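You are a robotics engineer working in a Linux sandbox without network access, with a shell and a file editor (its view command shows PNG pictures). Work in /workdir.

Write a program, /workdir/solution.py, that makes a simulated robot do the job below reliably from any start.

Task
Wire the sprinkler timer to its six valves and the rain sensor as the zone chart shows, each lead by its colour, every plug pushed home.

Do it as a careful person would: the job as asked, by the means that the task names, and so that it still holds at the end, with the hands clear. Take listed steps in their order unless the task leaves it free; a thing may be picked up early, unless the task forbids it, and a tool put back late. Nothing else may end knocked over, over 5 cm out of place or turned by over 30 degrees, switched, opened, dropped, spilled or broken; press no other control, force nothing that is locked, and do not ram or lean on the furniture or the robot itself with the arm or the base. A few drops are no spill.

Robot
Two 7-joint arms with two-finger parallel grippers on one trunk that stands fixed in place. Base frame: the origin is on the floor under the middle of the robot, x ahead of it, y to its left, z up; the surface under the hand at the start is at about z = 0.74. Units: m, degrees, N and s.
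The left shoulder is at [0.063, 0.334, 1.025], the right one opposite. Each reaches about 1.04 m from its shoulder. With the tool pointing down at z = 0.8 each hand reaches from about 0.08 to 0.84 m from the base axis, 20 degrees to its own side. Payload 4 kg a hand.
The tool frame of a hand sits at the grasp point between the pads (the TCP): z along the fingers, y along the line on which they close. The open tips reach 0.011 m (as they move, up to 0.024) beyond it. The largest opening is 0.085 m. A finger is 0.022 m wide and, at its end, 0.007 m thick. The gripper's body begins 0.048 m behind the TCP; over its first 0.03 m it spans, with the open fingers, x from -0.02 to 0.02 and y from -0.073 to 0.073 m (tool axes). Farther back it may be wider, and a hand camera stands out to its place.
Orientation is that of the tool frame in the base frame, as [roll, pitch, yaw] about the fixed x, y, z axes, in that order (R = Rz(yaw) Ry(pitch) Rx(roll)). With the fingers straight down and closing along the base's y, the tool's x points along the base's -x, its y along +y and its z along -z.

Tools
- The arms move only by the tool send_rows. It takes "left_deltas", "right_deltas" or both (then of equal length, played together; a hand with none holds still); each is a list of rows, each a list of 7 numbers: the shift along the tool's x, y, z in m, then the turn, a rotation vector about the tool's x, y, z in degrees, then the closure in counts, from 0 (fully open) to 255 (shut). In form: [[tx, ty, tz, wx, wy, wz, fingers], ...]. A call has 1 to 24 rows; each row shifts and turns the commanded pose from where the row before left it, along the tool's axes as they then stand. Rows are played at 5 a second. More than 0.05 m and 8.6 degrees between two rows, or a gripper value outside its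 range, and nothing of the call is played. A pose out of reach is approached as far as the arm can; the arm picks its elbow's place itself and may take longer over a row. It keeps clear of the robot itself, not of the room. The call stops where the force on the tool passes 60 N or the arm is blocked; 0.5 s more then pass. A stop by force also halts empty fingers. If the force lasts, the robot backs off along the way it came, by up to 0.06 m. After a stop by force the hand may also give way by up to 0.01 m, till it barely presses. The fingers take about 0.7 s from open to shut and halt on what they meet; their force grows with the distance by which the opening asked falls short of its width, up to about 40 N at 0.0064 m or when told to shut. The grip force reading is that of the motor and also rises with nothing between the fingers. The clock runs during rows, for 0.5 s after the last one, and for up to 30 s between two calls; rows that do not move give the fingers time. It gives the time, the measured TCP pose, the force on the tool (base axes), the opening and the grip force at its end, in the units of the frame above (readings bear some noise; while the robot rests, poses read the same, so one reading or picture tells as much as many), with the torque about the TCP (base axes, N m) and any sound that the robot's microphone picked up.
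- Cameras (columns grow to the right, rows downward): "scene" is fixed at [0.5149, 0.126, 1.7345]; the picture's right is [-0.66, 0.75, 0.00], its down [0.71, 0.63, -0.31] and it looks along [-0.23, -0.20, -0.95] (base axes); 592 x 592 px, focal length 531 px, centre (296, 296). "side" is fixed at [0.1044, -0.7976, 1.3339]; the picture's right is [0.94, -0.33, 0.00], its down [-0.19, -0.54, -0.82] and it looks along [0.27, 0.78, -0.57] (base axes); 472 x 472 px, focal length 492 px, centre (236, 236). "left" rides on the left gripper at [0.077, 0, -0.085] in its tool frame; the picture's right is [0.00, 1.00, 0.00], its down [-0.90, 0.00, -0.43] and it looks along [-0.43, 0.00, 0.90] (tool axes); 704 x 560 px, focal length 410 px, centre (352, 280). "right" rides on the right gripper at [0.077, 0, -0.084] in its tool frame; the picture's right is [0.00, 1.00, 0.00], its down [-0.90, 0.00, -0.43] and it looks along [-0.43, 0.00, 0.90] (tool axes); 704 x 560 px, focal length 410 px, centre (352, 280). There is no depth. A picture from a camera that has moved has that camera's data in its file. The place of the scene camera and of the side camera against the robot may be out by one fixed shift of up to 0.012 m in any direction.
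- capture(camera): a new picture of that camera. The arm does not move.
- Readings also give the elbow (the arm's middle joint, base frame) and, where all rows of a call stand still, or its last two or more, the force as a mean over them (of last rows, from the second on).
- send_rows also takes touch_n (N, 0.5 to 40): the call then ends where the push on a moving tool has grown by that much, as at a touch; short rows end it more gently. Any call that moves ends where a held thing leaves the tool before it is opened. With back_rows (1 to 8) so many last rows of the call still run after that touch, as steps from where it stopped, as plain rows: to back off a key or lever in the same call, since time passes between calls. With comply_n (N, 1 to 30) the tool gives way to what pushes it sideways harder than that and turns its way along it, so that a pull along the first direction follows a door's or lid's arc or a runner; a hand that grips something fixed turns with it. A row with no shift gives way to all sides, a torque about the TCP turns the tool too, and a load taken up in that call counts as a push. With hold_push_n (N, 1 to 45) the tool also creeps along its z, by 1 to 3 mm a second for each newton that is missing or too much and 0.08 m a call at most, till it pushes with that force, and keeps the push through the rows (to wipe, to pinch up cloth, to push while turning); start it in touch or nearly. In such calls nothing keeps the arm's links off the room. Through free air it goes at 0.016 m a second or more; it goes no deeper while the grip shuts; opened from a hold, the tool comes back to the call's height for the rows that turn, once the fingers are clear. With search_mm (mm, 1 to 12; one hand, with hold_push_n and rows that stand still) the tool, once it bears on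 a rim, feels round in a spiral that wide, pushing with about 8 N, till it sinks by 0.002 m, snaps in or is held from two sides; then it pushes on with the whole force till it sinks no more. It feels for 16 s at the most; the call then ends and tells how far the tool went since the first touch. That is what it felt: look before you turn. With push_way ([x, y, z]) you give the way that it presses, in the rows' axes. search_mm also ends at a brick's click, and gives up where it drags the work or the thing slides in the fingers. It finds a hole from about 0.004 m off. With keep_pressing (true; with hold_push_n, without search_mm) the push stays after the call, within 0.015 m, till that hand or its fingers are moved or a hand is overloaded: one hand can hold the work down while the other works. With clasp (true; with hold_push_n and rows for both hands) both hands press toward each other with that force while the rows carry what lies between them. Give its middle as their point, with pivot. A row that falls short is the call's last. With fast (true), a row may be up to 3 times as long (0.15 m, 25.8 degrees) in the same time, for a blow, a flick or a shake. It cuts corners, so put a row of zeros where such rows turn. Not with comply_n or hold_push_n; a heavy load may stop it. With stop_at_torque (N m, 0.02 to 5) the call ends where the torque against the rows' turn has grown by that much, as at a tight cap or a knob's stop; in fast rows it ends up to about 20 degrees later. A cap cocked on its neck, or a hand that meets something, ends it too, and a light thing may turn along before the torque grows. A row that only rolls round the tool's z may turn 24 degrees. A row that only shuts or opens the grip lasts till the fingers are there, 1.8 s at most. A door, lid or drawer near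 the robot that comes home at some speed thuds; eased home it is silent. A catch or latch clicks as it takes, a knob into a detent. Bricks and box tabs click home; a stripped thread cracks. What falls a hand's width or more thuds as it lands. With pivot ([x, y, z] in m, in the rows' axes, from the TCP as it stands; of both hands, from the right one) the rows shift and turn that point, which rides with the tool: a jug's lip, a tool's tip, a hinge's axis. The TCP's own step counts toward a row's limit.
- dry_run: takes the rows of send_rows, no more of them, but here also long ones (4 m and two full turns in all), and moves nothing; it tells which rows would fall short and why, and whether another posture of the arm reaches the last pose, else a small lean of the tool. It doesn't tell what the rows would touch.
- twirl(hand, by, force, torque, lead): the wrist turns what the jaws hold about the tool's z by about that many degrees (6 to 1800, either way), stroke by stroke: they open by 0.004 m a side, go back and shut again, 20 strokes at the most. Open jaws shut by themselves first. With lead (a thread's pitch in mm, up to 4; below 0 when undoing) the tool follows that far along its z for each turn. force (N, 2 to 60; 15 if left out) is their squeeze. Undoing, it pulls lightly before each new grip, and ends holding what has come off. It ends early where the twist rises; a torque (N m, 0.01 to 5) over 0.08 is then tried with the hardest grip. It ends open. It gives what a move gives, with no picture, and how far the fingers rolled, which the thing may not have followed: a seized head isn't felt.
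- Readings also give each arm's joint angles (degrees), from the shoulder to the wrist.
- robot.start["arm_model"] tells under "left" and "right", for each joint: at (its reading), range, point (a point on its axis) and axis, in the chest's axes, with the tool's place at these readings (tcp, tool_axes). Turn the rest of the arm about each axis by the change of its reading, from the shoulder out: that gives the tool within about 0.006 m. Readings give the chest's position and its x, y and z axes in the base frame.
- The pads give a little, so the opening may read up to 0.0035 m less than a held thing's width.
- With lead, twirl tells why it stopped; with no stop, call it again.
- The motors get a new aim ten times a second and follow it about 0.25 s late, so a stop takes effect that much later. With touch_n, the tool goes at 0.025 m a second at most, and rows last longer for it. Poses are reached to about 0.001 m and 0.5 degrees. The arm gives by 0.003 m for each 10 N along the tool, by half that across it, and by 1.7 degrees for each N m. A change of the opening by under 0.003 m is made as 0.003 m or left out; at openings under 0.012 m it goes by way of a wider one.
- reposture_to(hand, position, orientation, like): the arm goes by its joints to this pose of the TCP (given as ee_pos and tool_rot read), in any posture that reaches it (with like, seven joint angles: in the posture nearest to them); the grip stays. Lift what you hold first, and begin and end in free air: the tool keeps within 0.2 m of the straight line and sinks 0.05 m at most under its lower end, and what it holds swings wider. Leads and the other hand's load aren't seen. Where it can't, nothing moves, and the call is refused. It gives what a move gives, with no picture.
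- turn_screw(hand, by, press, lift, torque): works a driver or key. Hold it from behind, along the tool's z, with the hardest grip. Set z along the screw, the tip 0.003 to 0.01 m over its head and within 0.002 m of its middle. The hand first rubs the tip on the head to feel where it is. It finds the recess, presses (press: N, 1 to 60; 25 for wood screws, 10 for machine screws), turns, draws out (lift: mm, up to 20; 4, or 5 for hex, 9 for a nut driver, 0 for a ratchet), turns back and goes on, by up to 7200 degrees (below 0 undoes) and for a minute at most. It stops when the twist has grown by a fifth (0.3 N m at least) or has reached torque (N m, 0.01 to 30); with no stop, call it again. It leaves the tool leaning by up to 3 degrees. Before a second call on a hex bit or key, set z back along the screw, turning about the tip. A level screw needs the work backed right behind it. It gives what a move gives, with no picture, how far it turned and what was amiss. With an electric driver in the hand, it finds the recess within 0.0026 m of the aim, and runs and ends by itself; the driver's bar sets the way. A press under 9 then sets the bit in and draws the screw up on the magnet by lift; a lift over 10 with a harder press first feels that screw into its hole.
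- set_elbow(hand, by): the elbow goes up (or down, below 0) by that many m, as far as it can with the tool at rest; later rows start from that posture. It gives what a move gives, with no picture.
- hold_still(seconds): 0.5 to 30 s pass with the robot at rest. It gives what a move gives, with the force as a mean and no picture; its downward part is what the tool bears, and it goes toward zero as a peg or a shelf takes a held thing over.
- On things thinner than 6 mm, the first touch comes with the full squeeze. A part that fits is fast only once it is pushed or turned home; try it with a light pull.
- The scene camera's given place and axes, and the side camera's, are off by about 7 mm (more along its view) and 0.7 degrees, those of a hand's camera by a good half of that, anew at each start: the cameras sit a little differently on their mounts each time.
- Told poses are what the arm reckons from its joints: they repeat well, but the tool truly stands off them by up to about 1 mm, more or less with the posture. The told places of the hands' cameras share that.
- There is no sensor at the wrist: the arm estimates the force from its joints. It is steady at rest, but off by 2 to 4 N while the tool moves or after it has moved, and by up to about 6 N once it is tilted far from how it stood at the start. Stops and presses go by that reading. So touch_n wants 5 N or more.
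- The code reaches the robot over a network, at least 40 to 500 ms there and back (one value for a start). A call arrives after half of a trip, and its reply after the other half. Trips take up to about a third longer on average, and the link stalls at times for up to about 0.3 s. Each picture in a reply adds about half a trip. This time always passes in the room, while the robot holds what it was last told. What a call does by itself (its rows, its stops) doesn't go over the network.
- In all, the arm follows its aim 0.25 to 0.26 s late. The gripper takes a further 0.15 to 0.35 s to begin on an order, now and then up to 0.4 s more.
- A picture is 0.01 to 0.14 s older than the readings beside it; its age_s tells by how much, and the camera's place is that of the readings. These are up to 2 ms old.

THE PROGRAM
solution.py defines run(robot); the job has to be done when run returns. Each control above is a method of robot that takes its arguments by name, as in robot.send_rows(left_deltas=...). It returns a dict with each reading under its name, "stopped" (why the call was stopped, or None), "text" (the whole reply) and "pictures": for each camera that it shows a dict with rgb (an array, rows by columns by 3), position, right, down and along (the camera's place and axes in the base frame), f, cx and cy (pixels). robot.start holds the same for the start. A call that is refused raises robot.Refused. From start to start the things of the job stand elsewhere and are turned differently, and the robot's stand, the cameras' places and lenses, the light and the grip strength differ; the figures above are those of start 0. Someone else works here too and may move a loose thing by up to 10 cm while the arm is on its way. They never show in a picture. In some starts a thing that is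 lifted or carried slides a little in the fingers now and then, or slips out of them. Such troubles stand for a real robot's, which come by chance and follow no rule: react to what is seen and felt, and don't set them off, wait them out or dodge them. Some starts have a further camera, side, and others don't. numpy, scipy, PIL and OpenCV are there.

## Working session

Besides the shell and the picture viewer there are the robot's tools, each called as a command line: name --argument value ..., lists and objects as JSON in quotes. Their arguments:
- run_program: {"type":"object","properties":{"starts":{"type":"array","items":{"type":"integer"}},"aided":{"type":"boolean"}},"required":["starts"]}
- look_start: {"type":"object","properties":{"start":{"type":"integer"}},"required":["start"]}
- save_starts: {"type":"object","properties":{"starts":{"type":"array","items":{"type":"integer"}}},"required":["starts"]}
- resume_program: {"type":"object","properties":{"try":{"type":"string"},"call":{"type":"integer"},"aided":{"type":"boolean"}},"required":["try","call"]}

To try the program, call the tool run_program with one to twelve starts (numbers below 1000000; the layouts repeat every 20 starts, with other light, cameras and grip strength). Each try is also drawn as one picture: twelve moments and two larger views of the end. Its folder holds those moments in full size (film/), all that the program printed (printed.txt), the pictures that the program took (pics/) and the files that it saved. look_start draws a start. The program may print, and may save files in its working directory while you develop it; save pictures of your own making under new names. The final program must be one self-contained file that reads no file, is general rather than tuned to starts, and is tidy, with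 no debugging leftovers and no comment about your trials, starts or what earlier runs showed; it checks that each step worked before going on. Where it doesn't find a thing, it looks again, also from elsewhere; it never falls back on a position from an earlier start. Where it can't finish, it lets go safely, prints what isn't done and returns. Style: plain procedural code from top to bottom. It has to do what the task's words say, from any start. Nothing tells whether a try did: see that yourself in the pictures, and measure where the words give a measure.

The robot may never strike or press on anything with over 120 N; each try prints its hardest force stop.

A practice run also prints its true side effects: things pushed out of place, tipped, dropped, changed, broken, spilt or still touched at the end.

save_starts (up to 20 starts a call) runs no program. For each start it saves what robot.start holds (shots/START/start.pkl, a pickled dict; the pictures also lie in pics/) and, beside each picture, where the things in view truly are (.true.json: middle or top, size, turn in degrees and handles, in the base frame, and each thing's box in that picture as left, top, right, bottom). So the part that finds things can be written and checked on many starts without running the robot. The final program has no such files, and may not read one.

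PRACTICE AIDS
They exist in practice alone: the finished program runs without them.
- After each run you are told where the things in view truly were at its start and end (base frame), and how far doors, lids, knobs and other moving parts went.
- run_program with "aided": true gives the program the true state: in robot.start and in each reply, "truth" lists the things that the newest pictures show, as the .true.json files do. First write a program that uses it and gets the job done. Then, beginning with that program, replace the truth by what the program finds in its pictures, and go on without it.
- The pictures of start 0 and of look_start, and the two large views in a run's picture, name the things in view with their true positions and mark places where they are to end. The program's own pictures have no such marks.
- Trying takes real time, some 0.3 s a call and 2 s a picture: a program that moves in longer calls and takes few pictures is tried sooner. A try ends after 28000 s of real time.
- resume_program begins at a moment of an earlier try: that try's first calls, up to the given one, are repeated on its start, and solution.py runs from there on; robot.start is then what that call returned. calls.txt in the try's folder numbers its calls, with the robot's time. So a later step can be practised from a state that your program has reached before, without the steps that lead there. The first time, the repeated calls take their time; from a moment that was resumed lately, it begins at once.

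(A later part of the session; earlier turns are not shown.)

run_program --starts '[0,1,2,4,6,7,8,10,11,12,14,16]' --aided true

```text
start 0: the program ran to its end; ended at 1373 s after 624 calls; force stops 0; side effects: none; picture: runs/028_start0/film.png
truly, at the start (base frame, m): orange lead middle [0.365, -0.431, 0.752]; orange plug middle [0.342, -0.331, 0.755], turned -159.0 degrees; orange plug middle [0.378, -0.33, 0.755], turned -51.0 degrees; yellow lead middle [0.319, 0.238, 0.752]; yellow plug middle [0.301, 0.138, 0.755], turned -106.0 degrees; yellow plug middle [0.337, 0.138, 0.755], turned -66.0 degrees; red lead middle [0.387, 0.239, 0.752]; red plug middle [0.369, 0.138, 0.755], turned -49.0 degrees; red plug middle [0.405, 0.138, 0.755], turned -82.0 degrees; white lead middle [0.454, 0.239, 0.752]; white plug middle [0.437, 0.138, 0.755], turned -72.0 degrees; white plug middle [0.473, 0.139, 0.755], turned -30.0 degrees; green lead middle [0.433, -0.427, 0.752]; green plug middle [0.41, -0.328, 0.755], turned -74.0 degrees; green plug middle [0.446, -0.326, 0.755], turned 5.0 degrees; blue lead middle [0.523, 0.239, 0.752]
truly, at the end (base frame, m): orange lead middle [0.365, -0.431, 0.752]; orange plug middle [0.342, -0.331, 0.755], turned -178.0 degrees; orange plug middle [0.378, -0.33, 0.755], turned -179.0 degrees; yellow lead middle [0.319, 0.238, 0.752]; yellow plug middle [0.301, 0.138, 0.755], turned -164.0 degrees; yellow plug middle [0.336, 0.138, 0.755], turned -131.0 degrees; red lead middle [0.415, 0.019, 0.824]; red plug middle [0.471, -0.056, 0.802], turned 75.0 degrees; red plug middle [0.478, 0.085, 0.748], turned 65.0 degrees; white lead middle [0.455, 0.239, 0.752]; white plug middle [0.436, 0.139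, 0.755], turned -164.0 degrees; white plug middle [0.476, 0.138, 0.755], turned -60.0 degrees; green lead middle [0.433, -0.427, 0.752]; green plug middle [0.41, -0.328, 0.755], turned 174.0 degrees; green plug middle [0.444, -0.326, 0.755], turned -60.0 degrees; blue lead middle [0.406, -0.164, 0.896]

start 1: the program ran to its end; ended at 1674 s after 701 calls; force stops 1, the hardest at 60 N; side effects: none; picture: runs/028_start1/film.png
truly, at the start (base frame, m): orange lead middle [0.292, -0.439, 0.752]; orange plug middle [0.271, -0.339, 0.755], turned -160.0 degrees; orange plug middle [0.307, -0.338, 0.755], turned -53.0 degrees; yellow lead middle [0.285, 0.253, 0.752]; yellow plug middle [0.259, 0.154, 0.755], turned -111.0 degrees; yellow plug middle [0.295, 0.151, 0.755], turned -71.0 degrees; red lead middle [0.353, 0.248, 0.752]; red plug middle [0.327, 0.149, 0.755], turned -54.0 degrees; red plug middle [0.363, 0.146, 0.755], turned -87.0 degrees; white lead middle [0.421, 0.242, 0.752]; white plug middle [0.395, 0.143, 0.755], turned -77.0 degrees; white plug middle [0.43, 0.14, 0.755], turned -35.0 degrees; green lead middle [0.36, -0.437, 0.752]; green plug middle [0.339, -0.337, 0.755], turned -75.0 degrees; green plug middle [0.375, -0.337, 0.755], turned 4.0 degrees; blue lead middle [0.489, 0.236, 0.752]
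truly, at the end (base frame, m): orange lead middle [0.292, -0.439, 0.752]; orange plug middle [0.271, -0.339, 0.755], turned -175.0 degrees; orange plug middle [0.307, -0.338, 0.755], turned -90.0 degrees; yellow lead middle [0.288, 0.248, 0.752]; yellow plug middle [0.261, 0.15, 0.755], turned -98.0 degrees; yellow plug middle [0.297, 0.147, 0.755], turned -102.0 degrees; red lead middle [0.337, -0.086, 0.821]; red plug middle [0.428, -0.068, 0.803], turned 75.0 degrees; red plug middle [0.308, 0.011, 0.822], turned 153.0 degrees; white lead middle [0.423, 0.239, 0.752]; white plug middle [0.396, 0.139, 0.755], turned 4.0 degrees; white plug middle [0.433, 0.137, 0.755], turned 156.0 degrees; green lead middle [0.36, -0.437, 0.752]; green plug middle [0.338, -0.338, 0.755], turned -136.0 degrees; green plug middle [0.374, -0.337, 0.755], turned -93.0 degrees; blue lead middle [0.393, 0.059, 0.789]

start 2: the program ran to its end; ended at 1092 s after 561 calls; force stops 0; side effects: none; picture: runs/028_start2/film.png
truly, at the start (base frame, m): orange lead middle [0.304, -0.488, 0.752]; orange plug middle [0.282, -0.389, 0.755], turned -159.0 degrees; orange plug middle [0.318, -0.387, 0.755], turned -52.0 degrees; yellow lead middle [0.263, 0.189, 0.752]; yellow plug middle [0.252, 0.088, 0.755], turned -102.0 degrees; yellow plug middle [0.288, 0.09, 0.755], turned -62.0 degrees; red lead middle [0.331, 0.194, 0.752]; red plug middle [0.32, 0.092, 0.755], turned -46.0 degrees; red plug middle [0.356, 0.095, 0.755], turned -79.0 degrees; white lead middle [0.399, 0.199, 0.752]; white plug middle [0.388, 0.097, 0.755], turned -68.0 degrees; white plug middle [0.423, 0.099, 0.755], turned -26.0 degrees; green lead middle [0.372, -0.485, 0.752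]; green plug middle [0.35, -0.386, 0.755], turned -74.0 degrees; green plug middle [0.386, -0.384, 0.755], turned 4.0 degrees; blue lead middle [0.467, 0.203, 0.752]
truly, at the end (base frame, m): orange lead middle [0.304, -0.488, 0.752]; orange plug middle [0.282, -0.389, 0.755], turned -174.0 degrees; orange plug middle [0.318, -0.387, 0.755], turned -175.0 degrees; yellow lead middle [0.263, 0.189, 0.752]; yellow plug middle [0.252, 0.088, 0.755], turned 161.0 degrees; yellow plug middle [0.287, 0.09, 0.755], turned -81.0 degrees; red lead middle [0.374, -0.084, 0.896]; red plug middle [0.443, -0.107, 0.802], turned 75.0 degrees; red plug middle [0.342, -0.001, 0.83], turned 86.0 degrees; white lead middle [0.399, 0.199, 0.752]; white plug middle [0.388, 0.097, 0.755], turned -59.0 degrees; white plug middle [0.422, 0.099, 0.755], turned -62.0 degrees; green lead middle [0.372, -0.485, 0.752]; green plug middle [0.35, -0.386, 0.755], turned -178.0 degrees; green plug middle [0.384, -0.384, 0.755], turned -67.0 degrees; blue lead middle [0.348, -0.2, 0.835]

start 4: the program ran to its end; ended at 1630 s after 608 calls; force stops 1, the hardest at 60 N; side effects: none; picture: runs/028_start4/film.png
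truly, at the start (base frame, m): orange lead middle [0.309, -0.339, 0.752]; orange plug middle [0.279, -0.241, 0.755], turned -155.0 degrees; orange plug middle [0.315, -0.237, 0.755], turned -48.0 degrees; yellow lead middle [0.28, 0.35, 0.752]; yellow plug middle [0.256, 0.251, 0.755], turned -109.0 degrees; yellow plug middle [0.292, 0.249, 0.755], turned -69.0 degrees; red lead middle [0.348, 0.347, 0.752]; red plug middle [0.324, 0.247, 0.755], turned -53.0 degrees; red plug middle [0.36, 0.245, 0.755], turned -86.0 degrees; white lead middle [0.416, 0.343, 0.752]; white plug middle [0.392, 0.243, 0.755], turned -75.0 degrees; white plug middle [0.428, 0.241, 0.755], turned -34.0 degrees; green lead middle [0.376, -0.331, 0.752]; green plug middle [0.347, -0.233, 0.755], turned -70.0 degrees; green plug middle [0.383, -0.229, 0.755], turned 9.0 degrees; blue lead middle [0.484, 0.338, 0.752]
truly, at the end (base frame, m): orange lead middle [0.309, -0.339, 0.752]; orange plug middle [0.279, -0.241, 0.755], turned -3.0 degrees; orange plug middle [0.315, -0.237, 0.755], turned 94.0 degrees; yellow lead middle [0.28, 0.35, 0.752]; yellow plug middle [0.256, 0.251, 0.755], turned 56.0 degrees; yellow plug middle [0.292, 0.249, 0.755], turned 53.0 degrees; red lead middle [0.342, 0.026, 0.815]; red plug middle [0.439, 0.045, 0.803], turned 75.0 degrees; red plug middle [0.288, 0.126, 0.761], turned 165.0 degrees; white lead middle [0.417, 0.339, 0.752]; white plug middle [0.392, 0.243, 0.755], turned 3.0 degrees; white plug middle [0.427, 0.235, 0.755], turned 74.0 degrees; green lead middle [0.376, -0.331, 0.752]; green plug middle [0.347, -0.233, 0.755], turned 175.0 degrees; green plug middle [0.382, -0.229, 0.755], turned -84.0 degrees; blue lead middle [0.476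, -0.26, 0.756]

start 6: the program ran to its end; ended at 1558 s after 594 calls; force stops 1, the hardest at 60 N; side effects: none; picture: runs/028_start6/film.png
truly, at the start (base frame, m): orange lead middle [0.316, -0.391, 0.752]; orange plug middle [0.295, -0.291, 0.755], turned -160.0 degrees; orange plug middle [0.331, -0.29, 0.755], turned -53.0 degrees; yellow lead middle [0.268, 0.297, 0.752]; yellow plug middle [0.25, 0.197, 0.755], turned -106.0 degrees; yellow plug middle [0.286, 0.197, 0.755], turned -66.0 degrees; red lead middle [0.336, 0.298, 0.752]; red plug middle [0.318, 0.197, 0.755], turned -49.0 degrees; red plug middle [0.354, 0.197, 0.755], turned -82.0 degrees; white lead middle [0.404, 0.298, 0.752]; white plug middle [0.386, 0.197, 0.755], turned -72.0 degrees; white plug middle [0.422, 0.197, 0.755], turned -30.0 degrees; green lead middle [0.384, -0.388, 0.752]; green plug middle [0.363, -0.289, 0.755], turned -75.0 degrees; green plug middle [0.399, -0.288, 0.755], turned 4.0 degrees; blue lead middle [0.472, 0.298, 0.752]
truly, at the end (base frame, m): orange lead middle [0.315, -0.391, 0.752]; orange plug middle [0.291, -0.292, 0.755], turned 144.0 degrees; orange plug middle [0.331, -0.29, 0.755], turned 46.0 degrees; yellow lead middle [0.268, 0.297, 0.752]; yellow plug middle [0.25, 0.197, 0.755], turned 18.0 degrees; yellow plug middle [0.285, 0.197, 0.755], turned -135.0 degrees; red lead middle [0.355, 0.024, 0.844]; red plug middle [0.339, 0.099, 0.83], turned -1.0 degrees; red plug middle [0.445, -0.001, 0.803], turned 75.0 degrees; white lead middle [0.401, 0.297, 0.752]; white plug middle [0.388, 0.197, 0.755], turned 101.0 degrees; white plug middle [0.411, 0.197, 0.755], turned -107.0 degrees; green lead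 middle [0.384, -0.388, 0.752]; green plug middle [0.363, -0.289, 0.755], turned 172.0 degrees; green plug middle [0.398, -0.288, 0.755], turned -135.0 degrees; blue lead middle [0.39, -0.031, 0.84]

start 7: the program ran to its end; ended at 1717 s after 797 calls; force stops 0; side effects: sz board was pushed out of place; picture: runs/028_start7/film.png
truly, at the start (base frame, m): orange lead middle [0.352, -0.378, 0.752]; orange plug middle [0.334, -0.277, 0.755], turned -162.0 degrees; orange plug middle [0.37, -0.277, 0.755], turned -54.0 degrees; yellow lead middle [0.318, 0.297, 0.752]; yellow plug middle [0.3, 0.197, 0.755], turned -106.0 degrees; yellow plug middle [0.336, 0.197, 0.755], turned -66.0 degrees; red lead middle [0.386, 0.298, 0.752]; red plug middle [0.368, 0.197, 0.755], turned -49.0 degrees; red plug middle [0.404, 0.197, 0.755], turned -82.0 degrees; white lead middle [0.454, 0.298, 0.752]; white plug middle [0.436, 0.197, 0.755], turned -72.0 degrees; white plug middle [0.472, 0.197, 0.755], turned -30.0 degrees; green lead middle [0.42, -0.377, 0.752]; green plug middle [0.402, -0.277, 0.755], turned -77.0 degrees; green plug middle [0.438, -0.277, 0.755], turned 2.0 degrees; blue lead middle [0.522, 0.298, 0.752]
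truly, at the end (base frame, m): orange lead middle [0.352, -0.378, 0.752]; orange plug middle [0.334, -0.278, 0.755], turned -115.0 degrees; orange plug middle [0.37, -0.277, 0.755], turned -115.0 degrees; yellow lead middle [0.318, 0.297, 0.752]; yellow plug middle [0.3, 0.197, 0.755], turned 161.0 degrees; yellow plug middle [0.336, 0.197, 0.755], turned 159.0 degrees; red lead middle [0.414, -0.28, 0.903]; red plug middle [0.331, -0.271, 0.863], turned -122.0 degrees; red plug middle [0.466, -0.223, 0.82], turned 131.0 degrees; white lead middle [0.453, 0.297, 0.752]; white plug middle [0.447, 0.197, 0.755], turned -112.0 degrees; white plug middle [0.467, 0.197, 0.755], turned -105.0 degrees; green lead middle [0.42, -0.377, 0.752]; green plug middle [0.402, -0.277, 0.755], turned -111.0 degrees; green plug middle [0.437, -0.277, 0.755], turned -179.0 degrees; blue lead middle [0.572, -0.377, 0.787]

start 8: the program ran to its end; ended at 1211 s after 587 calls; force stops 0; side effects: none; picture: runs/028_start8/film.png
truly, at the start (base frame, m): orange lead middle [0.352, -0.328, 0.752]; orange plug middle [0.334, -0.227, 0.755], turned -162.0 degrees; orange plug middle [0.37, -0.227, 0.755], turned -54.0 degrees; yellow lead middle [0.321, 0.352, 0.752]; yellow plug middle [0.298, 0.253, 0.755], turned -109.0 degrees; yellow plug middle [0.334, 0.251, 0.755], turned -69.0 degrees; red lead middle [0.389, 0.349, 0.752]; red plug middle [0.366, 0.249, 0.755], turned -52.0 degrees; red plug middle [0.402, 0.247, 0.755], turned -85.0 degrees; white lead middle [0.456, 0.345, 0.752]; white plug middle [0.434, 0.246, 0.755], turned -75.0 degrees; white plug middle [0.47, 0.244, 0.755], turned -33.0 degrees; green lead middle [0.42, -0.327,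 0.752]; green plug middle [0.402, -0.227, 0.755], turned -77.0 degrees; green plug middle [0.438, -0.227, 0.755], turned 2.0 degrees; blue lead middle [0.525, 0.342, 0.752]
truly, at the end (base frame, m): orange lead middle [0.352, -0.328, 0.752]; orange plug middle [0.334, -0.227, 0.755], turned 74.0 degrees; orange plug middle [0.37, -0.227, 0.755], turned 71.0 degrees; yellow lead middle [0.321, 0.352, 0.752]; yellow plug middle [0.298, 0.253, 0.755], turned 176.0 degrees; yellow plug middle [0.332, 0.251, 0.755], turned -131.0 degrees; red lead middle [0.489, 0.144, 0.794]; red plug middle [0.509, 0.037, 0.803], turned 73.0 degrees; red plug middle [0.503, 0.231, 0.756], turned -80.0 degrees; white lead middle [0.456, 0.345, 0.752]; white plug middle [0.434, 0.246, 0.755], turned 165.0 degrees; white plug middle [0.469, 0.244, 0.755], turned -93.0 degrees; green lead middle [0.42, -0.327, 0.752]; green plug middle [0.402, -0.227, 0.755], turned 124.0 degrees; green plug middle [0.436, -0.227, 0.755], turned 174.0 degrees; blue lead middle [0.452, -0.069, 0.9]

start 10: the program ran to its end; ended at 1560 s after 618 calls; force stops 0; side effects: none; picture: runs/028_start10/film.png
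truly, at the start (base frame, m): orange lead middle [0.322, -0.404, 0.752]; orange plug middle [0.317, -0.302, 0.755], turned -169.0 degrees; orange plug middle [0.353, -0.306, 0.755], turned -62.0 degrees; yellow lead middle [0.301, 0.25, 0.752]; yellow plug middle [0.281, 0.15, 0.755], turned -106.0 degrees; yellow plug middle [0.317, 0.149, 0.755], turned -71.0 degrees; red lead middle [0.369, 0.249, 0.752]; red plug middle [0.349, 0.149, 0.755], turned -50.0 degrees; red plug middle [0.385, 0.149, 0.755], turned -83.0 degrees; white lead middle [0.437, 0.249, 0.752]; white plug middle [0.417, 0.148, 0.755], turned -73.0 degrees; white plug middle [0.453, 0.148, 0.755], turned -31.0 degrees; green lead middle [0.389, -0.413, 0.752]; green plug middle [0.385, -0.311, 0.755], turned -85.0 degrees; green plug middle [0.421, -0.316, 0.755], turned -6.0 degrees; blue lead middle [0.505, 0.247, 0.752]
truly, at the end (base frame, m): orange lead middle [0.322, -0.404, 0.752]; orange plug middle [0.318, -0.302, 0.755], turned -2.0 degrees; orange plug middle [0.353, -0.306, 0.755], turned -5.0 degrees; yellow lead middle [0.301, 0.25, 0.752]; yellow plug middle [0.281, 0.15, 0.755], turned 172.0 degrees; yellow plug middle [0.316, 0.149, 0.755], turned -56.0 degrees; red lead middle [0.425, 0.105, 0.765]; red plug middle [0.498, 0.123, 0.757], turned -7.0 degrees; red plug middle [0.491, 0.143, 0.763], turned 49.0 degrees; white lead middle [0.432, 0.253, 0.752]; white plug middle [0.409, 0.15, 0.755], turned -168.0 degrees; white plug middle [0.449, 0.154, 0.755], turned 27.0 degrees; green lead middle [0.389, -0.412, 0.752]; green plug middle [0.385, -0.311, 0.755], turned -2.0 degrees; green plug middle [0.419, -0.316, 0.755], turned -60.0 degrees; blue lead middle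 [0.494, 0.256, 0.764]

start 11: the program ran to its end; ended at 1259 s after 600 calls; force stops 0; side effects: none; picture: runs/028_start11/film.png
truly, at the start (base frame, m): orange lead middle [0.406, -0.365, 0.752]; orange plug middle [0.391, -0.264, 0.755], turned -163.0 degrees; orange plug middle [0.427, -0.265, 0.755], turned -56.0 degrees; yellow lead middle [0.361, 0.3, 0.752]; yellow plug middle [0.342, 0.2, 0.755], turned -107.0 degrees; yellow plug middle [0.378, 0.2, 0.755], turned -67.0 degrees; red lead middle [0.43, 0.3, 0.752]; red plug middle [0.41, 0.199, 0.755], turned -50.0 degrees; red plug middle [0.446, 0.199, 0.755], turned -83.0 degrees; white lead middle [0.497, 0.299, 0.752]; white plug middle [0.478, 0.198, 0.755], turned -73.0 degrees; white plug middle [0.514, 0.198, 0.755], turned -31.0 degrees; green lead middle [0.474, -0.367, 0.752]; green plug middle [0.459, -0.266, 0.755], turned -79.0 degrees; green plug middle [0.495, -0.267, 0.755], turned 0.0 degrees; blue lead middle [0.566, 0.297, 0.752]
truly, at the end (base frame, m): orange lead middle [0.406, -0.365, 0.752]; orange plug middle [0.391, -0.264, 0.755], turned 75.0 degrees; orange plug middle [0.427, -0.265, 0.755], turned 44.0 degrees; yellow lead middle [0.361, 0.3, 0.752]; yellow plug middle [0.342, 0.2, 0.755], turned -1.0 degrees; yellow plug middle [0.377, 0.2, 0.755], turned -119.0 degrees; red lead middle [0.481, 0.014, 0.838]; red plug middle [0.433, 0.104, 0.83], turned -3.0 degrees; red plug middle [0.535, -0.002, 0.803], turned 76.0 degrees; white lead middle [0.497, 0.299, 0.752]; white plug middle [0.478, 0.198, 0.755], turned 61.0 degrees; white plug middle [0.513, 0.198, 0.755], turned -103.0 degrees; green lead middle [0.474, -0.367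, 0.752]; green plug middle [0.459, -0.266, 0.755], turned 56.0 degrees; green plug middle [0.495, -0.267, 0.755], turned 22.0 degrees; blue lead middle [0.488, -0.04, 0.836]

start 12: the program ran to its end; ended at 1661 s after 723 calls; force stops 0; side effects: none; picture: runs/028_start12/film.png
truly, at the start (base frame, m): orange lead middle [0.363, -0.329, 0.752]; orange plug middle [0.344, -0.228, 0.755], turned -161.0 degrees; orange plug middle [0.38, -0.228, 0.755], turned -54.0 degrees; yellow lead middle [0.312, 0.357, 0.752]; yellow plug middle [0.293, 0.257, 0.755], turned -107.0 degrees; yellow plug middle [0.329, 0.257, 0.755], turned -67.0 degrees; red lead middle [0.38, 0.357, 0.752]; red plug middle [0.361, 0.256, 0.755], turned -50.0 degrees; red plug middle [0.397, 0.256, 0.755], turned -83.0 degrees; white lead middle [0.448, 0.356, 0.752]; white plug middle [0.429, 0.256, 0.755], turned -73.0 degrees; white plug middle [0.465, 0.255, 0.755], turned -31.0 degrees; green lead middle [0.431, -0.327, 0.752]; green plug middle [0.412, -0.227, 0.755], turned -76.0 degrees; green plug middle [0.448, -0.227, 0.755], turned 3.0 degrees; blue lead middle [0.516, 0.355, 0.752]
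truly, at the end (base frame, m): orange lead middle [0.363, -0.329, 0.752]; orange plug middle [0.344, -0.228, 0.755], turned 65.0 degrees; orange plug middle [0.38, -0.228, 0.755], turned 44.0 degrees; yellow lead middle [0.275, 0.415, 0.752]; yellow plug middle [0.258, 0.316, 0.755], turned 151.0 degrees; yellow plug middle [0.293, 0.315, 0.755], turned 162.0 degrees; red lead middle [0.371, 0.218, 0.749]; red plug middle [0.459, 0.239, 0.751], turned -12.0 degrees; red plug middle [0.419, 0.243, 0.749], turned -169.0 degrees; white lead middle [0.411, 0.416, 0.752]; white plug middle [0.395, 0.315, 0.755], turned 7.0 degrees; white plug middle [0.429, 0.315, 0.755], turned -116.0 degrees; green lead middle [0.431, -0.327, 0.752]; green plug middle [0.412, -0.227, 0.755], turned 56.0 degrees; green plug middle [0.447, -0.227, 0.755], turned -59.0 degrees; blue lead middle [0.329, -0.021, 0.81]

start 14: the program ran to its end; ended at 1820 s after 681 calls; force stops 0; side effects: none; picture: runs/028_start14/film.png
truly, at the start (base frame, m): orange lead middle [0.366, -0.391, 0.752]; orange plug middle [0.344, -0.291, 0.755], turned -159.0 degrees; orange plug middle [0.38, -0.29, 0.755], turned -52.0 degrees; yellow lead middle [0.318, 0.297, 0.752]; yellow plug middle [0.3, 0.197, 0.755], turned -106.0 degrees; yellow plug middle [0.336, 0.197, 0.755], turned -66.0 degrees; red lead middle [0.386, 0.298, 0.752]; red plug middle [0.368, 0.197, 0.755], turned -49.0 degrees; red plug middle [0.404, 0.197, 0.755], turned -82.0 degrees; white lead middle [0.454, 0.298, 0.752]; white plug middle [0.436, 0.197, 0.755], turned -72.0 degrees; white plug middle [0.472, 0.197, 0.755], turned -30.0 degrees; green lead middle [0.434, -0.388, 0.752];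 green plug middle [0.412, -0.288, 0.755], turned -75.0 degrees; green plug middle [0.448, -0.287, 0.755], turned 4.0 degrees; blue lead middle [0.522, 0.298, 0.752]
truly, at the end (base frame, m): orange lead middle [0.365, -0.391, 0.752]; orange plug middle [0.34, -0.291, 0.755], turned 84.0 degrees; orange plug middle [0.38, -0.29, 0.755], turned 102.0 degrees; yellow lead middle [0.318, 0.297, 0.752]; yellow plug middle [0.3, 0.197, 0.755], turned -153.0 degrees; yellow plug middle [0.332, 0.196, 0.755], turned -132.0 degrees; red lead middle [0.455, 0.051, 0.824]; red plug middle [0.396, 0.053, 0.83], turned -158.0 degrees; red plug middle [0.533, 0.002, 0.803], turned 74.0 degrees; white lead middle [0.454, 0.298, 0.752]; white plug middle [0.436, 0.197, 0.755], turned -138.0 degrees; white plug middle [0.47, 0.197, 0.755], turned 53.0 degrees; green lead middle [0.431, -0.387, 0.752]; green plug middle [0.408, -0.289, 0.755], turned -163.0 degrees; green plug middle [0.427, -0.289, 0.755], turned 63.0 degrees; blue lead middle [0.551, 0.217, 0.751]

start 16: the program ran to its end; ended at 1521 s after 635 calls; force stops 0; side effects: none; picture: runs/028_start16/film.png
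truly, at the start (base frame, m): orange lead middle [0.363, -0.272, 0.752]; orange plug middle [0.334, -0.174, 0.755], turned -155.0 degrees; orange plug middle [0.369, -0.17, 0.755], turned -48.0 degrees; yellow lead middle [0.318, 0.397, 0.752]; yellow plug middle [0.3, 0.297, 0.755], turned -106.0 degrees; yellow plug middle [0.336, 0.297, 0.755], turned -66.0 degrees; red lead middle [0.386, 0.398, 0.752]; red plug middle [0.368, 0.297, 0.755], turned -49.0 degrees; red plug middle [0.404, 0.297, 0.755], turned -82.0 degrees; white lead middle [0.454, 0.398, 0.752]; white plug middle [0.436, 0.297, 0.755], turned -72.0 degrees; white plug middle [0.472, 0.297, 0.755], turned -30.0 degrees; green lead middle [0.43, -0.264, 0.752]; green plug middle [0.401, -0.166, 0.755], turned -70.0 degrees; green plug middle [0.437, -0.162, 0.755], turned 8.0 degrees; blue lead middle [0.522, 0.398, 0.752]
truly, at the end (base frame, m): orange lead middle [0.365, -0.273, 0.752]; orange plug middle [0.336, -0.174, 0.755], turned 31.0 degrees; orange plug middle [0.368, -0.171, 0.755], turned 31.0 degrees; yellow lead middle [0.318, 0.397, 0.752]; yellow plug middle [0.3, 0.297, 0.755], turned 93.0 degrees; yellow plug middle [0.335, 0.297, 0.755], turned -142.0 degrees; red lead middle [0.494, 0.187, 0.878]; red plug middle [0.52, 0.105, 0.802], turned 164.0 degrees; red plug middle [0.418, 0.211, 0.83], turned -4.0 degrees; white lead middle [0.455, 0.397, 0.752]; white plug middle [0.437, 0.296, 0.755], turned -154.0 degrees; white plug middle [0.471, 0.297, 0.755], turned -84.0 degrees; green lead middle [0.429, -0.267, 0.752]; green plug middle [0.382, -0.175, 0.755], turned 170.0 degrees; green plug middle [0.437, -0.163, 0.755], turned -42.0 degrees; blue lead middle [0.55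, -0.096, 0.786]
```

```bash
cd /workdir && cp keep/final_027.py solution.py && wc -l solution.py && ls runs | tail -20 && cat tmp/steps.sh && tmp/steps.sh runs/028_start* | tail -80
```

```text
1090 solution.py
027_start208
027_start209
027_start210
027_start211
027_start213
027_start214
027_start215
027_start216
028_start0
028_start1
028_start10
028_start11
028_start12
028_start14
028_start16
028_start2
028_start4
028_start6
028_start7
028_start8
#!/bin/bash
for d in "$@"; do echo "== $d"; grep -E "^(==== LEAD|-- |FAILED|RESULT|INJECT|BRUSH|STRAY|Traceback)" $d/printed.txt | awk '/LEAD/{printf "\n%s %s:", $3,$4; next} /^-- /{printf " %s", substr($2,1,8); next} /^FAILED/{printf "!"; next} /^INJECT/{printf "*"; next} /^BRUSH/{printf "b"; next} /^STRAY/{printf "(s%.2f)",$2; next} /^RESULT/{printf "  => %s %s", $4,$5} /Traceback/{print} END{print ""}'; done
== runs/028_start0

purple F2: pick first_ha catch*(s0.00)! pick first_ha catch plug_por second_h plug_val  => ['port', 'valve']
blue G1: pick first_ha catch*(s0.94) plug_por second_h plug_val  => ['port', 'valve']
red F6: pick first_ha catch plug_por second_h plug_val*! plug_val! pick! pick! pickbbb! pickbbb! pickbbb! pick!  => ['port'] 
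== runs/028_start1

purple F1: pick first_ha*! pick! pickbbb! pick! pick! pick! pick! pick!  => [] 
blue F4: pick first_ha catch plug_por*! second_h catch(s0.91)! pick! pick! pick! pick! pick! pick first_ha!  => [] 
red F5: pick first_ha catch plug_por second_h*! pick! pick! pick! pick! pick! pick! pick!  => ['port'] 
== runs/028_start10

purple F5: pick first_ha catch plug_por second_h*! pick first_ha! first_ha! pick first_ha! first_ha! pick! pick! pick!  => ['port'] 
blue F1: pick first_ha*! pick first_ha! first_ha! pick first_ha! first_ha! pick first_ha! first_ha! pick first_ha!  => [] 
red F2b: pick first_ha catch*! pick first_ha catch! catch! pick first_ha catch(s0.88)! catch! pick! pick! pick!  => [] 
== runs/028_start11

purple F6: pick first_ha catch plug_por second_h plug_val*! pick first_ha! first_ha! pick! pick! pick! pick! pick!  => ['port'] 
blue F2: pick first_ha catch*(s0.00)! pick first_ha catch plug_por second_h plug_val  => ['port', 'valve']
red F4: pick first_ha catch plug_por*! second_h catch(s0.93) plug_por second_h plug_val  => ['port', 'valve']
== runs/028_start12

purple F4: pick first_ha catch plug_por*! second_h catch(s0.93) plug_por second_h plug_val  => ['port', 'valve']
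blue F6: pick first_ha catch plug_por second_h plug_val*! pick! pick! pick! pick! pick! pick! pick!  => ['port'] 
red F1: pick first_ha*! pick first_ha catch! catch! pick first_ha catch(s0.81)! catch(s0.81)! pick first_ha catch(s0.83)! catch(s0.84)! pick!  => [] 
== runs/028_start14

purple G1: pick first_ha catch*(s0.72)! catch*(s0.69)! pick first_ha catch! catch! pick first_ha catch! catch! pick first_ha catch! catch!  => [] 
blue G4: pick first_ha*! first_ha*! pick first_ha catch! catch! pick first_ha catch! catch! pick! pick first_ha!  => [] 
red F2: pick first_ha catch*(s0.17)! pick first_ha catch! catch! pick! pick first_ha catch plug_por second_h plug_val  => ['port', 'valve']
== runs/028_start16

purple F4: pick first_ha catch plug_por*! second_h catch(s0.95)! catch(s0.94)! pick first_ha catch(s0.77)! catch(s0.74)! pickbbb! pick first_ha catch(s0.82)! catch(s0.77)!  => [] 
blue F6: pick first_ha catch plug_por second_h plug_val*! pick first_ha! first_ha! pick first_ha! first_ha! pick! pick! pick!  => ['port'] 
red F1: pick first_ha*! pick first_ha catch plug_por second_h plug_val  => ['port', 'valve']
== runs/028_start2

purple G4: pick first_ha*! first_ha*! pick first_ha catch plug_por second_h plug_val  => ['port', 'valve']
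blue F2b: pick first_ha catch*! pick first_ha! first_ha! pick! pickbbb! pick first_ha catch plug_por second_h plug_val  => ['port', 'valve']
red G1: pick first_ha catch*(s0.96) plug_por second_h plug_val  => ['port', 'valve']
== runs/028_start4

purple F1: pick first_ha*! pick first_ha catch! catch! pick! pickbbb! pick first_ha catch! catch! pick!  => [] 
blue F4: pick first_ha catch plug_por*! second_h! second_h catch(s0.90)! catch(s0.91)! pick first_ha catch(s0.68)! catch(s0.68)! pick! pick!  => [] 
red F5: pick first_ha catch plug_por second_h*! pick! pick! pick! pick! pick! pick! pick!  => ['port'] 
== runs/028_start6

purple F2b: pick first_ha catch*! pick first_ha catch! catch! pickbbb! pick first_ha catch! catch! pickbbb! pick first_ha catch!  => [] 
blue F5: pick first_ha catch plug_por second_h*! pick first_ha plug_val  => ['port', 'valve']
red G4: pick first_ha*! first_ha*! pickb first_ha catch plug_por second_h plug_val  => ['port', 'valve']
== runs/028_start7

purple F2b: pick first_ha catch*! pick first_ha catch! catch! pick! pick first_ha catch! catch(s0.90) plug_por second_h! second_h! pick first_ha plug_val  => ['port', 'valve']
blue F5: pick first_ha catch plug_por second_h*! pick! pick! pick! pick! pick! pick! pick!  => ['port'] 
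red G4: pick first_ha*! first_ha*! pickbbb! pickbbb! pickbbb! pickbbb! pickbbb! pickbb first_ha catch(s0.93) plug_por second_h plug_val  => ['port', 'valve']
== runs/028_start8

purple F2: pick first_ha catch*(s0.00)! pick first_ha catch plug_por second_h! second_h! pick first_ha! first_ha! pickbbb! pickbbb! pickbbb!  => ['port'] 
blue G1: pick first_ha catch*(s0.90) plug_por second_h plug_val  => ['port', 'valve']
red F6: pick first_ha catch plug_por second_h plug_val*! pick first_ha! first_ha! pick first_ha! first_ha! pick first_ha! first_ha! pick first_ha!  => ['port'] 
```

```bash
cd /workdir && cat keep/final_027.py | sed -n 1,420p
```

```text
"""Wire the sprinkler timer to its valves and the rain sensor, lead by lead."""
import cv2
import numpy as np
from scipy.ndimage import map_coordinates
from scipy.optimize import least_squares
from scipy.spatial.transform import Rotation

X, Y, Z = np.eye(3)
HANDS = ("left", "right")
SIDE = {"left": 1, "right": -1}
OTHER = {"left": "right", "right": "left"}

OPEN, HALF_OPEN, AJAR, NARROW, SHUT = 0, 100, 125, 175, 255
WRIST = 0.31
CAMERA_PLACE, CAMERA_TILT = np.array([0.077, 0, -0.085]), 25.5

TABLE_Z = 0.74
PORT_PITCH, VALVE_PITCH, ROW_GAP = 0.036, 0.045, 0.108
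PORT_HEIGHT, VALVE_HEIGHT = 0.050, 0.078
LYING_HEIGHT, SEATED_HEIGHT = 0.0155, 0.012
HANG_BEHIND, HANG_LIFT = 0.06, 0.28
LOOP_REACH = 0.2
COARSE, FINE = 0.002, 0.0005

state = {}


def unit(v):
    return np.asarray(v, float) / np.linalg.norm(v)


def frame(z, x):
    """The rotation whose z axis is z and whose x axis lies nearest to x."""
    z = unit(z)
    x = unit(x - np.dot(x, z) * z)
    return np.column_stack([x, np.cross(z, x), z])


def turn(axis, degrees):
    return Rotation.from_rotvec(unit(axis) * np.radians(degrees)).as_matrix()


def heading(degrees):
    return turn(Z, degrees) @ X


# ---------------------------------------------------------------- arms

def arm_chain(hand, angles):
    """Tool place, tool axes, joint points and joint axes of an arm at these joint angles."""
    model = state["start"]["arm_model"][hand]
    chest = np.array(state["start"]["chest position"])
    rotation, shift, points, axes = np.eye(3), np.zeros(3), [], []
    for point, axis, change in zip(model["point"], model["axis"], angles - model["at"]):
        points.append(rotation @ (chest + point) + shift)
        axes.append(rotation @ unit(axis))
        step = turn(axes[-1], change)
        rotation, shift = step @ rotation, step @ (shift - points[-1]) + points[-1]
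    tool_axes = frame(model["tool_axes"][2], np.array(model["tool_axes"][0]))
    return rotation @ (chest + model["tcp"]) + shift, rotation @ tool_axes, np.array(points), np.array(axes)


def posture(hand, place, axes, swivel=0):
    """Joint angles with the elbow up for a tool pose, or None where it is out of comfortable reach."""
    model = state["start"]["arm_model"][hand]
    wrist = place - WRIST * axes[:, 2]
    outward = wrist - model["point"][1] - state["start"]["chest position"]
    if not 0.255 < np.linalg.norm(outward) < 0.72:
        return None
    angles = np.array([-SIDE[hand] * np.degrees(np.arctan2(outward[1], outward[0])), 30, swivel, 95, 0, 50, 0.0])
    for _ in range(80):
        now_place, now_axes, points, joint_axes = arm_chain(hand, angles)
        now_wrist = now_place - WRIST * now_axes[:, 2]
        error = np.append(wrist - now_wrist, 0.3 * Rotation.from_matrix(axes @ now_axes.T).as_rotvec())
        if np.linalg.norm(error) < 1e-3:
            break
        jacobian = np.vstack([np.cross(joint_axes, now_wrist - points).T, 0.3 * joint_axes.T])
        jacobian[:, 2] = 0
        step = np.degrees(jacobian.T @ np.linalg.solve(jacobian @ jacobian.T + 1e-5 * np.eye(6), error))
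        angles += step * min(1, 20 / np.abs(step).max())
    else:
        return None
    if abs(wrap(angles[4])) > 120:
        angles[4:] = angles[4] + 180, -angles[5], angles[6] + 180
    angles = wrap(angles)
    low, high = np.array(model["range"]).T
    return angles if np.all((angles > low + 2) & (angles < high - 2)) else None


def wrap(degrees):
    return (degrees + 180) % 360 - 180


def note(reply):
    state["reading"] = reply
    return reply


def heard(sound):
    return any(line.startswith("heard") and sound in line for line in state["reading"]["text"].splitlines())


def pose(hand):
    reading = state["reading"]
    axes = Rotation.from_euler("xyz", reading[hand + "_tool_rot"], degrees=True).as_matrix()
    return np.array(reading[hand + "_ee_pos"], float), axes


def angle_to(hand, axes):
    return np.degrees(Rotation.from_matrix(pose(hand)[1].T @ axes).magnitude())


def arrived(hand, place, axes):
    return np.linalg.norm(pose(hand)[0] - place) < 0.015 and angle_to(hand, axes) < 8


def swing(robot, hand, place, axes):
    """Go to a pose by the joints, which also sets the elbow and the wrist right."""
    for swivel in (0, -25, 25, -50, 50):
        angles = posture(hand, place, axes, swivel)
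        if angles is None:
            continue
        try:
            note(robot.reposture_to(hand=hand, position=place.tolist(), like=angles.tolist(),
                                    orientation=Rotation.from_matrix(axes).as_euler("xyz", degrees=True).tolist()))
        except robot.Refused:
            continue
        return arrived(hand, place, axes)
    return False


def look(robot, hand):
    return as_view(robot.capture(camera=hand)["pictures"][hand], hand)


def viewpoint(target, distance, azimuth, tilt):
    """The tool pose whose camera looks at a target from this distance, azimuth and tilt off the vertical."""
    back = turn(heading(azimuth + 90), tilt) @ Z
    axes = frame(-back, heading(azimuth)) @ turn(Y, CAMERA_TILT)
    return target + distance * back - axes @ CAMERA_PLACE, axes


def look_at(robot, hand, target, distance, azimuth, tilt):
    """A picture of the target, with the hand leaning as far as the arm's reach asks; None if there is no way."""
    place, axes = viewpoint(target, distance, azimuth, tilt)
    shoulder = state["start"]["arm_model"][hand]["point"][1]
    for lean in (0, 8, -8, 16, -16, 24, -24, 32, -32):
        leaning = turn(np.cross(Z, shoulder - target), lean)
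        if swing(robot, hand, target + leaning @ (place - target), leaning @ axes):
            note(robot.hold_still(seconds=0.5))
            return look(robot, hand)
    return None


def move(robot, goals, speed=0.2, **options):
    """Take the hands in straight lines to their goals, {hand: (place, axes)}, starting and ending gently."""
    paths = {}
    for hand, (place, axes) in goals.items():
        now_place, now_axes = pose(hand)
        paths[hand] = now_axes, place - now_place, Rotation.from_matrix(now_axes.T @ axes).as_rotvec()
    steps = max(max(np.linalg.norm(shift) / (0.2 * speed), np.degrees(np.linalg.norm(twist)) / 8)
                for _, shift, twist in paths.values())
    pace = np.convolve(np.ones(int(steps) + 1), np.ones(min(4, int(steps) + 1)))
    done = np.append(0, np.cumsum(pace)) / pace.sum()
    rows = {hand: [[*map(float, shift * share @ axes @ Rotation.from_rotvec(twist * before).as_matrix()),
                    *map(float, np.degrees(twist * share)), state["fingers"][hand]]
                   for before, share in zip(done, np.diff(done))]
            for hand, (axes, shift, twist) in paths.items()}
    held = sum(map(has_plug, HANDS))
    for first in range(0, len(done) - 1, 24):
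        reply = note(robot.send_rows(**{hand + "_deltas": rows[hand][first:first + 24] for hand in rows}, **options))
        if reply["stopped"]:
            return sum(map(has_plug, HANDS)) < held and move(robot, goals, speed, **options)
    return all(arrived(hand, *goals[hand]) for hand in goals)


def roll(robot, hand, axes):
    """Make a wide turn of a hand on the spot by the joints, which keeps the elbow up and the wrist off its stop."""
    return angle_to(hand, axes) < 40 or swing(robot, hand, pose(hand)[0], axes)


def lift(robot, hand, goal, speed=0.05):
    """Raise a hand to a goal; if it feels a pull on the way, as from a snagged lead, it comes back down."""
    start = pose(hand)
    if move(robot, {hand: goal}, speed, touch_n=11):
        return True
    move(robot, {hand: start}, 0.05)
    return False


def set_fingers(robot, hand, closure):
    state["fingers"][hand] = closure
    note(robot.send_rows(**{hand + "_deltas": [[0, 0, 0, 0, 0, 0, closure]]}))


def holds(hand):
    return state["fingers"][hand] == SHUT and state["reading"][hand + "_width"] > 0.002


def has_plug(hand):
    return holds(hand) and 0.011 < state["reading"][hand + "_width"] < 0.015


# ---------------------------------------------------------------- pictures

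def as_view(picture, hand):
    axes = np.column_stack([picture["right"], picture["down"], picture["along"]])
    rgb = np.asarray(picture["rgb"], np.float32)
    return {"hand": hand, "rgb": rgb, "light": rgb.max(axis=2),
            "place": np.array(picture["position"], float), "axes": Rotation.from_matrix(axes).as_matrix(),
            "f": picture["f"], "centre": np.array([picture["cx"] - 0.5, picture["cy"] - 0.5])}


def camera_pose(view, mount=None):
    """Place and axes of a view's camera, corrected for the error of its mount."""
    mount = state["mount"][view["hand"]] if mount is None else mount
    return view["place"] + view["axes"] @ mount[:3], view["axes"] @ Rotation.from_rotvec(mount[3:]).as_matrix()


def project(view, points, mount=None):
    place, axes = camera_pose(view, mount)
    local = (np.asarray(points) - place) @ axes
    return view["centre"] + view["f"] * local[..., :2] / np.maximum(local[..., 2:], 1e-3)


def sight(view, pixel):
    """The camera's place and the direction in which it sees a pixel."""
    place, axes = camera_pose(view)
    return place, unit(axes @ np.append((np.asarray(pixel) - view["centre"]) / view["f"], 1))


def level_grid(middle, half, step):
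    """Points of a level square round a middle; the first index runs along x, the second along y."""
    ticks = np.arange(-round(half / step), round(half / step) + 1) * step
    return middle + ticks[:, None, None] * X + ticks[None, :, None] * Y


def sample(view, image, points):
    """An image of this view, read at the places where the points appear."""
    pixels = project(view, points).astype(np.float32)
    return cv2.remap(image, pixels[..., 0], pixels[..., 1], cv2.INTER_LINEAR)


# ---------------------------------------------------------------- the board

def socket_points(board):
    """The seven timer ports, then the seven valve sockets, each row from left to right."""
    x, y, z, yaw = board
    ahead, left = heading(yaw), heading(yaw + 90)
    steps = np.arange(3, -4, -1)[:, None]
    ports = ahead * ROW_GAP / 2 + steps * PORT_PITCH * left + PORT_HEIGHT * Z
    valves = -ahead * ROW_GAP / 2 + steps * VALVE_PITCH * left + VALVE_HEIGHT * Z
    return np.vstack([ports, valves]) + [x, y, z]


def hole_score(view, grid):
    """How much darker each grid point is than the darkest part of a small ring round it."""
    step = grid[1, 0, 0] - grid[0, 0, 0]
    light = cv2.GaussianBlur(sample(view, view["light"], grid), (0, 0), 0.0008 / step)
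    reach = round(0.0055 / step)
    ring = np.zeros((2 * reach + 1,) * 2, np.uint8)
    cv2.circle(ring, (reach, reach), reach, 1)
    around = cv2.erode(light, ring)
    return np.maximum(around - light, 0) / (around + 30)


def find_board(view):
    """The board's rough place [x, y, z, yaw] from the pattern of its holes, or None."""
    place, ray = sight(view, view["centre"])
    middle = place + ray * (TABLE_Z - place[2]) / ray[2]
    maps = []
    for height in (PORT_HEIGHT, VALVE_HEIGHT):
        grid = level_grid(middle + height * Z, 0.36, 0.001)
        score = np.minimum(hole_score(view, grid) / 0.3, 1)
        maps.append(cv2.GaussianBlur(cv2.dilate(score, np.ones((9, 9))), (0, 0), 2)[::2, ::2])
    best, board = 6.0, None
    for yaw in np.arange(-45, 46):
        shifts = np.round(socket_points([0, 0, 0, yaw])[:, :2] / 0.002).astype(int)
        total = sum(np.roll(maps[i // 7], -shift, axis=(0, 1)) for i, shift in enumerate(shifts))
        i, j = np.unravel_index(total.argmax(), total.shape)
        if total[i, j] > best:
            best, board = total[i, j], np.array([*grid[2 * i, 2 * j, :2], TABLE_Z, yaw])
    return board


def find_hole(view, guess, radius):
    """The pixel at which a socket's hole is seen near the guessed place, or None."""
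    grid = level_grid(guess, radius + 0.007, 0.0005)
    score = hole_score(view, grid)
    score[np.linalg.norm(grid - guess, axis=2) > radius] = 0
    if score.max() < 0.25:
        return None
    peak = grid[np.unravel_index(score.argmax(), score.shape)]
    weight = np.maximum(score - score.max() / 2, 0) * (np.linalg.norm(grid - peak, axis=2) < 0.004)
    return project(view, (grid * weight[..., None]).sum(axis=(0, 1)) / weight.sum())


def fit_board(views, board):
    """Fit the board, both camera mounts and the small offset between the arms to the holes seen in the views."""
    def unpack(values):
        mounts = {"left": values[:6], "right": values[6:12]}
        common, offset = values[12:16] * [1, 1, 1, 100], np.append(values[16:], [0, 0])
        return mounts, {hand: board + common + SIDE[hand] * offset for hand in HANDS}

    def misfit(values):
        mounts, boards = unpack(values)
        points = {hand: socket_points(boards[hand]) for hand in HANDS}
        errors = [project(view, points[view["hand"]][i], mounts[view["hand"]]) - pixel for view, i, pixel in seen]
        return np.concatenate(errors + [values[:12] / 0.008, values[[14, 16, 17]] / 0.0005])

    values = np.zeros(18)
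    for radius in (0.013, 0.006, 0.003):
        boards = unpack(values)[1]
        seen = [(view, i, find_hole(view, point, radius))
                for view in views for i, point in enumerate(socket_points(boards[view["hand"]]))]
        seen = [entry for entry in seen if entry[2] is not None]
        if min(sum(view["hand"] == hand for view, _, _ in seen) for hand in HANDS) < 20:
            return False
        values = least_squares(misfit, values, loss="soft_l1", f_scale=0.7, x_scale=0.001).x
        state["mount"], state["board"] = unpack(values)
    return np.median(np.abs(misfit(values))) < 1


def timer_face(view, board, margin, step):
    """The print on the timer's top, seen from straight above, with a margin round it."""
    ahead = np.arange(-round((0.036 + margin) / step), round((0.036 + margin) / step) + 1) * step
    across = np.arange(-round((0.13 + margin) / step), round((0.13 + margin) / step) + 1) * step
    middle = socket_points(board)[3] + 0.0075 * heading(board[3])
    points = middle + ahead[:, None, None] * heading(board[3]) + across[:, None] * heading(board[3] + 90)
    shade = np.log(sample(view, view["light"], points) + 20)
    detail = cv2.GaussianBlur(shade, (0, 0), 0.001 / step) - cv2.GaussianBlur(shade, (0, 0), 0.004 / step)
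    return np.clip(detail, -0.15, 0.15)


def learn_face(views):
    """Keep the timer's print, coarse and fine, as most of the views show it."""
    faces = {step: [timer_face(view, state["board"][view["hand"]], 0, step) for view in views]
             for step in (COARSE, FINE)}
    state["face"] = {step: np.median(faces[step], axis=0) for step in faces}


def follow_board(view):
    """Find the timer's print again in a new view and update the board's place; False if it is not seen."""
    board = state["board"][view["hand"]]
    for reach, step, angles in ((0.15, COARSE, np.arange(-30, 31, 1.5)), (0.004, FINE, np.arange(-1.2, 1.3, 0.2))):
        known = state["face"][step]
        turned = [board + [0, 0, 0, angle] for angle in angles]
        scores = np.array([cv2.matchTemplate(timer_face(view, guess, reach, step), known, cv2.TM_CCORR)
                           for guess in turned]) / np.sum(known ** 2)
        k, i, j = np.unravel_index(scores.argmax(), scores.shape)
        board = turned[k] + np.append(turn(Z, turned[k][3]) @ [i * step - reach, j * step - reach, 0], 0)
    if scores.max() < 0.35:
        return False
    change = board - state["board"][view["hand"]]
    if np.hypot(*change[:2]) > 0.0022 or abs(change[3]) > 0.7:
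        state["board"] = {hand: state["board"][hand] + change for hand in HANDS}
    return True


# ---------------------------------------------------------------- colours and the chart

def chroma(rgb, hand):
    """White-balanced colours as complex numbers: the angle is the hue, the length the saturation."""
    hue, saturation, _ = cv2.split(cv2.cvtColor(np.float32(rgb / state["white"][hand]), cv2.COLOR_RGB2HSV))
    return saturation * np.exp(1j * np.radians(hue))


def read_caps(views):
    """Balance each camera on the timer's white top, then take the colours of the seven valve caps."""
    ring = np.array([heading(angle) for angle in range(0, 360, 15)])
    tops, caps = {hand: [] for hand in HANDS}, []
    for view in views:
        points = socket_points(state["board"][view["hand"]])[:, None]
        tops[view["hand"]].extend(sample(view, view["rgb"], points[:7] + 0.006 * ring).reshape(-1, 3))
        caps.append(np.median(sample(view, view["rgb"], points[7:] + 0.009 * ring), axis=1))
    state["white"] = {}
    for hand in HANDS:
        top = np.array([rgb for rgb in tops[hand] if rgb.min() > 40])
        top = top[top.max(axis=1) <= max(248, np.percentile(top.max(axis=1), 10))]
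        state["white"][hand] = 255 * np.median(top / top.max(axis=1, keepdims=True), axis=0)
    colours = np.concatenate([chroma(cap[None], view["hand"]) for cap, view in zip(caps, views)])
    least_glare = np.take_along_axis(colours, np.argsort(np.abs(colours), axis=0)[len(views) // 2:], axis=0)
    colours = np.median(least_glare.real, axis=0) + 1j * np.median(least_glare.imag, axis=0)
    state["colours"] = np.where(np.abs(colours) < 0.2, 0, colours)


def is_white(valve):
    return state["colours"][valve] == 0


def likeness(view, valve):
    """For each pixel, from 0 to 1: is its colour nearer to this valve's cap than to other caps and the background?"""
    def distance(samples):
        return np.abs(palette[:, None] - np.ravel(samples)).min(axis=1)

    colours = chroma(cv2.GaussianBlur(view["rgb"], (0, 0), 0.7), view["hand"])
    index = np.int32(np.round(50 + 50 * colours.real) * 101 + np.round(50 + 50 * colours.imag))
    palette = (np.arange(-50, 51)[:, None] + 1j * np.arange(-50, 51)).ravel() / 50
    shades = np.outer(state["colours"], np.linspace(0.65, 1.4, 13))
    own = distance(shades[valve])
    lit = np.clip((view["light"] - 25) / 15, 0, 1)
    common = palette[(np.bincount(index[lit > 0], minlength=len(palette)) > 0.002 * index.size)
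                     & (own > (0.2 if is_white(valve) else 0.06))]
    rivals = distance(np.concatenate([np.delete(shades, valve, axis=0).ravel(), common]))
    if is_white(valve):
        lit = np.clip((view["light"] / np.percentile(view["light"], 75) - 0.6) / 0.2, 0, 1)
    return np.float32(np.clip(0.5 + (rivals - own) / 0.1, 0, 1)[index] * lit)


def find_bars(view, valve):
    """Middle and direction, in pixels, of each bar in this valve's colour behind the board."""
    mask = cv2.morphologyEx(np.uint8(likeness(view, valve) > 0.4), cv2.MORPH_OPEN, np.ones((4, 4)))
    board = state["board"][view["hand"]]
    bars = []
    for outline in cv2.findContours(mask, cv2.RETR_EXTERNAL, cv2.CHAIN_APPROX_NONE)[0]:
        middle, size, angle = cv2.minAreaRect(outline)
        place, ray = sight(view, middle)
        behind = (place + ray * (TABLE_Z - place[2]) / min(ray[2], -0.01) - board[:3]) @ heading(board[3])
        if max(size) > max(40, 3.5 * min(size)) and behind > ROW_GAP:
            bars.append((middle, angle + 90 * (size[1] > size[0])))
```

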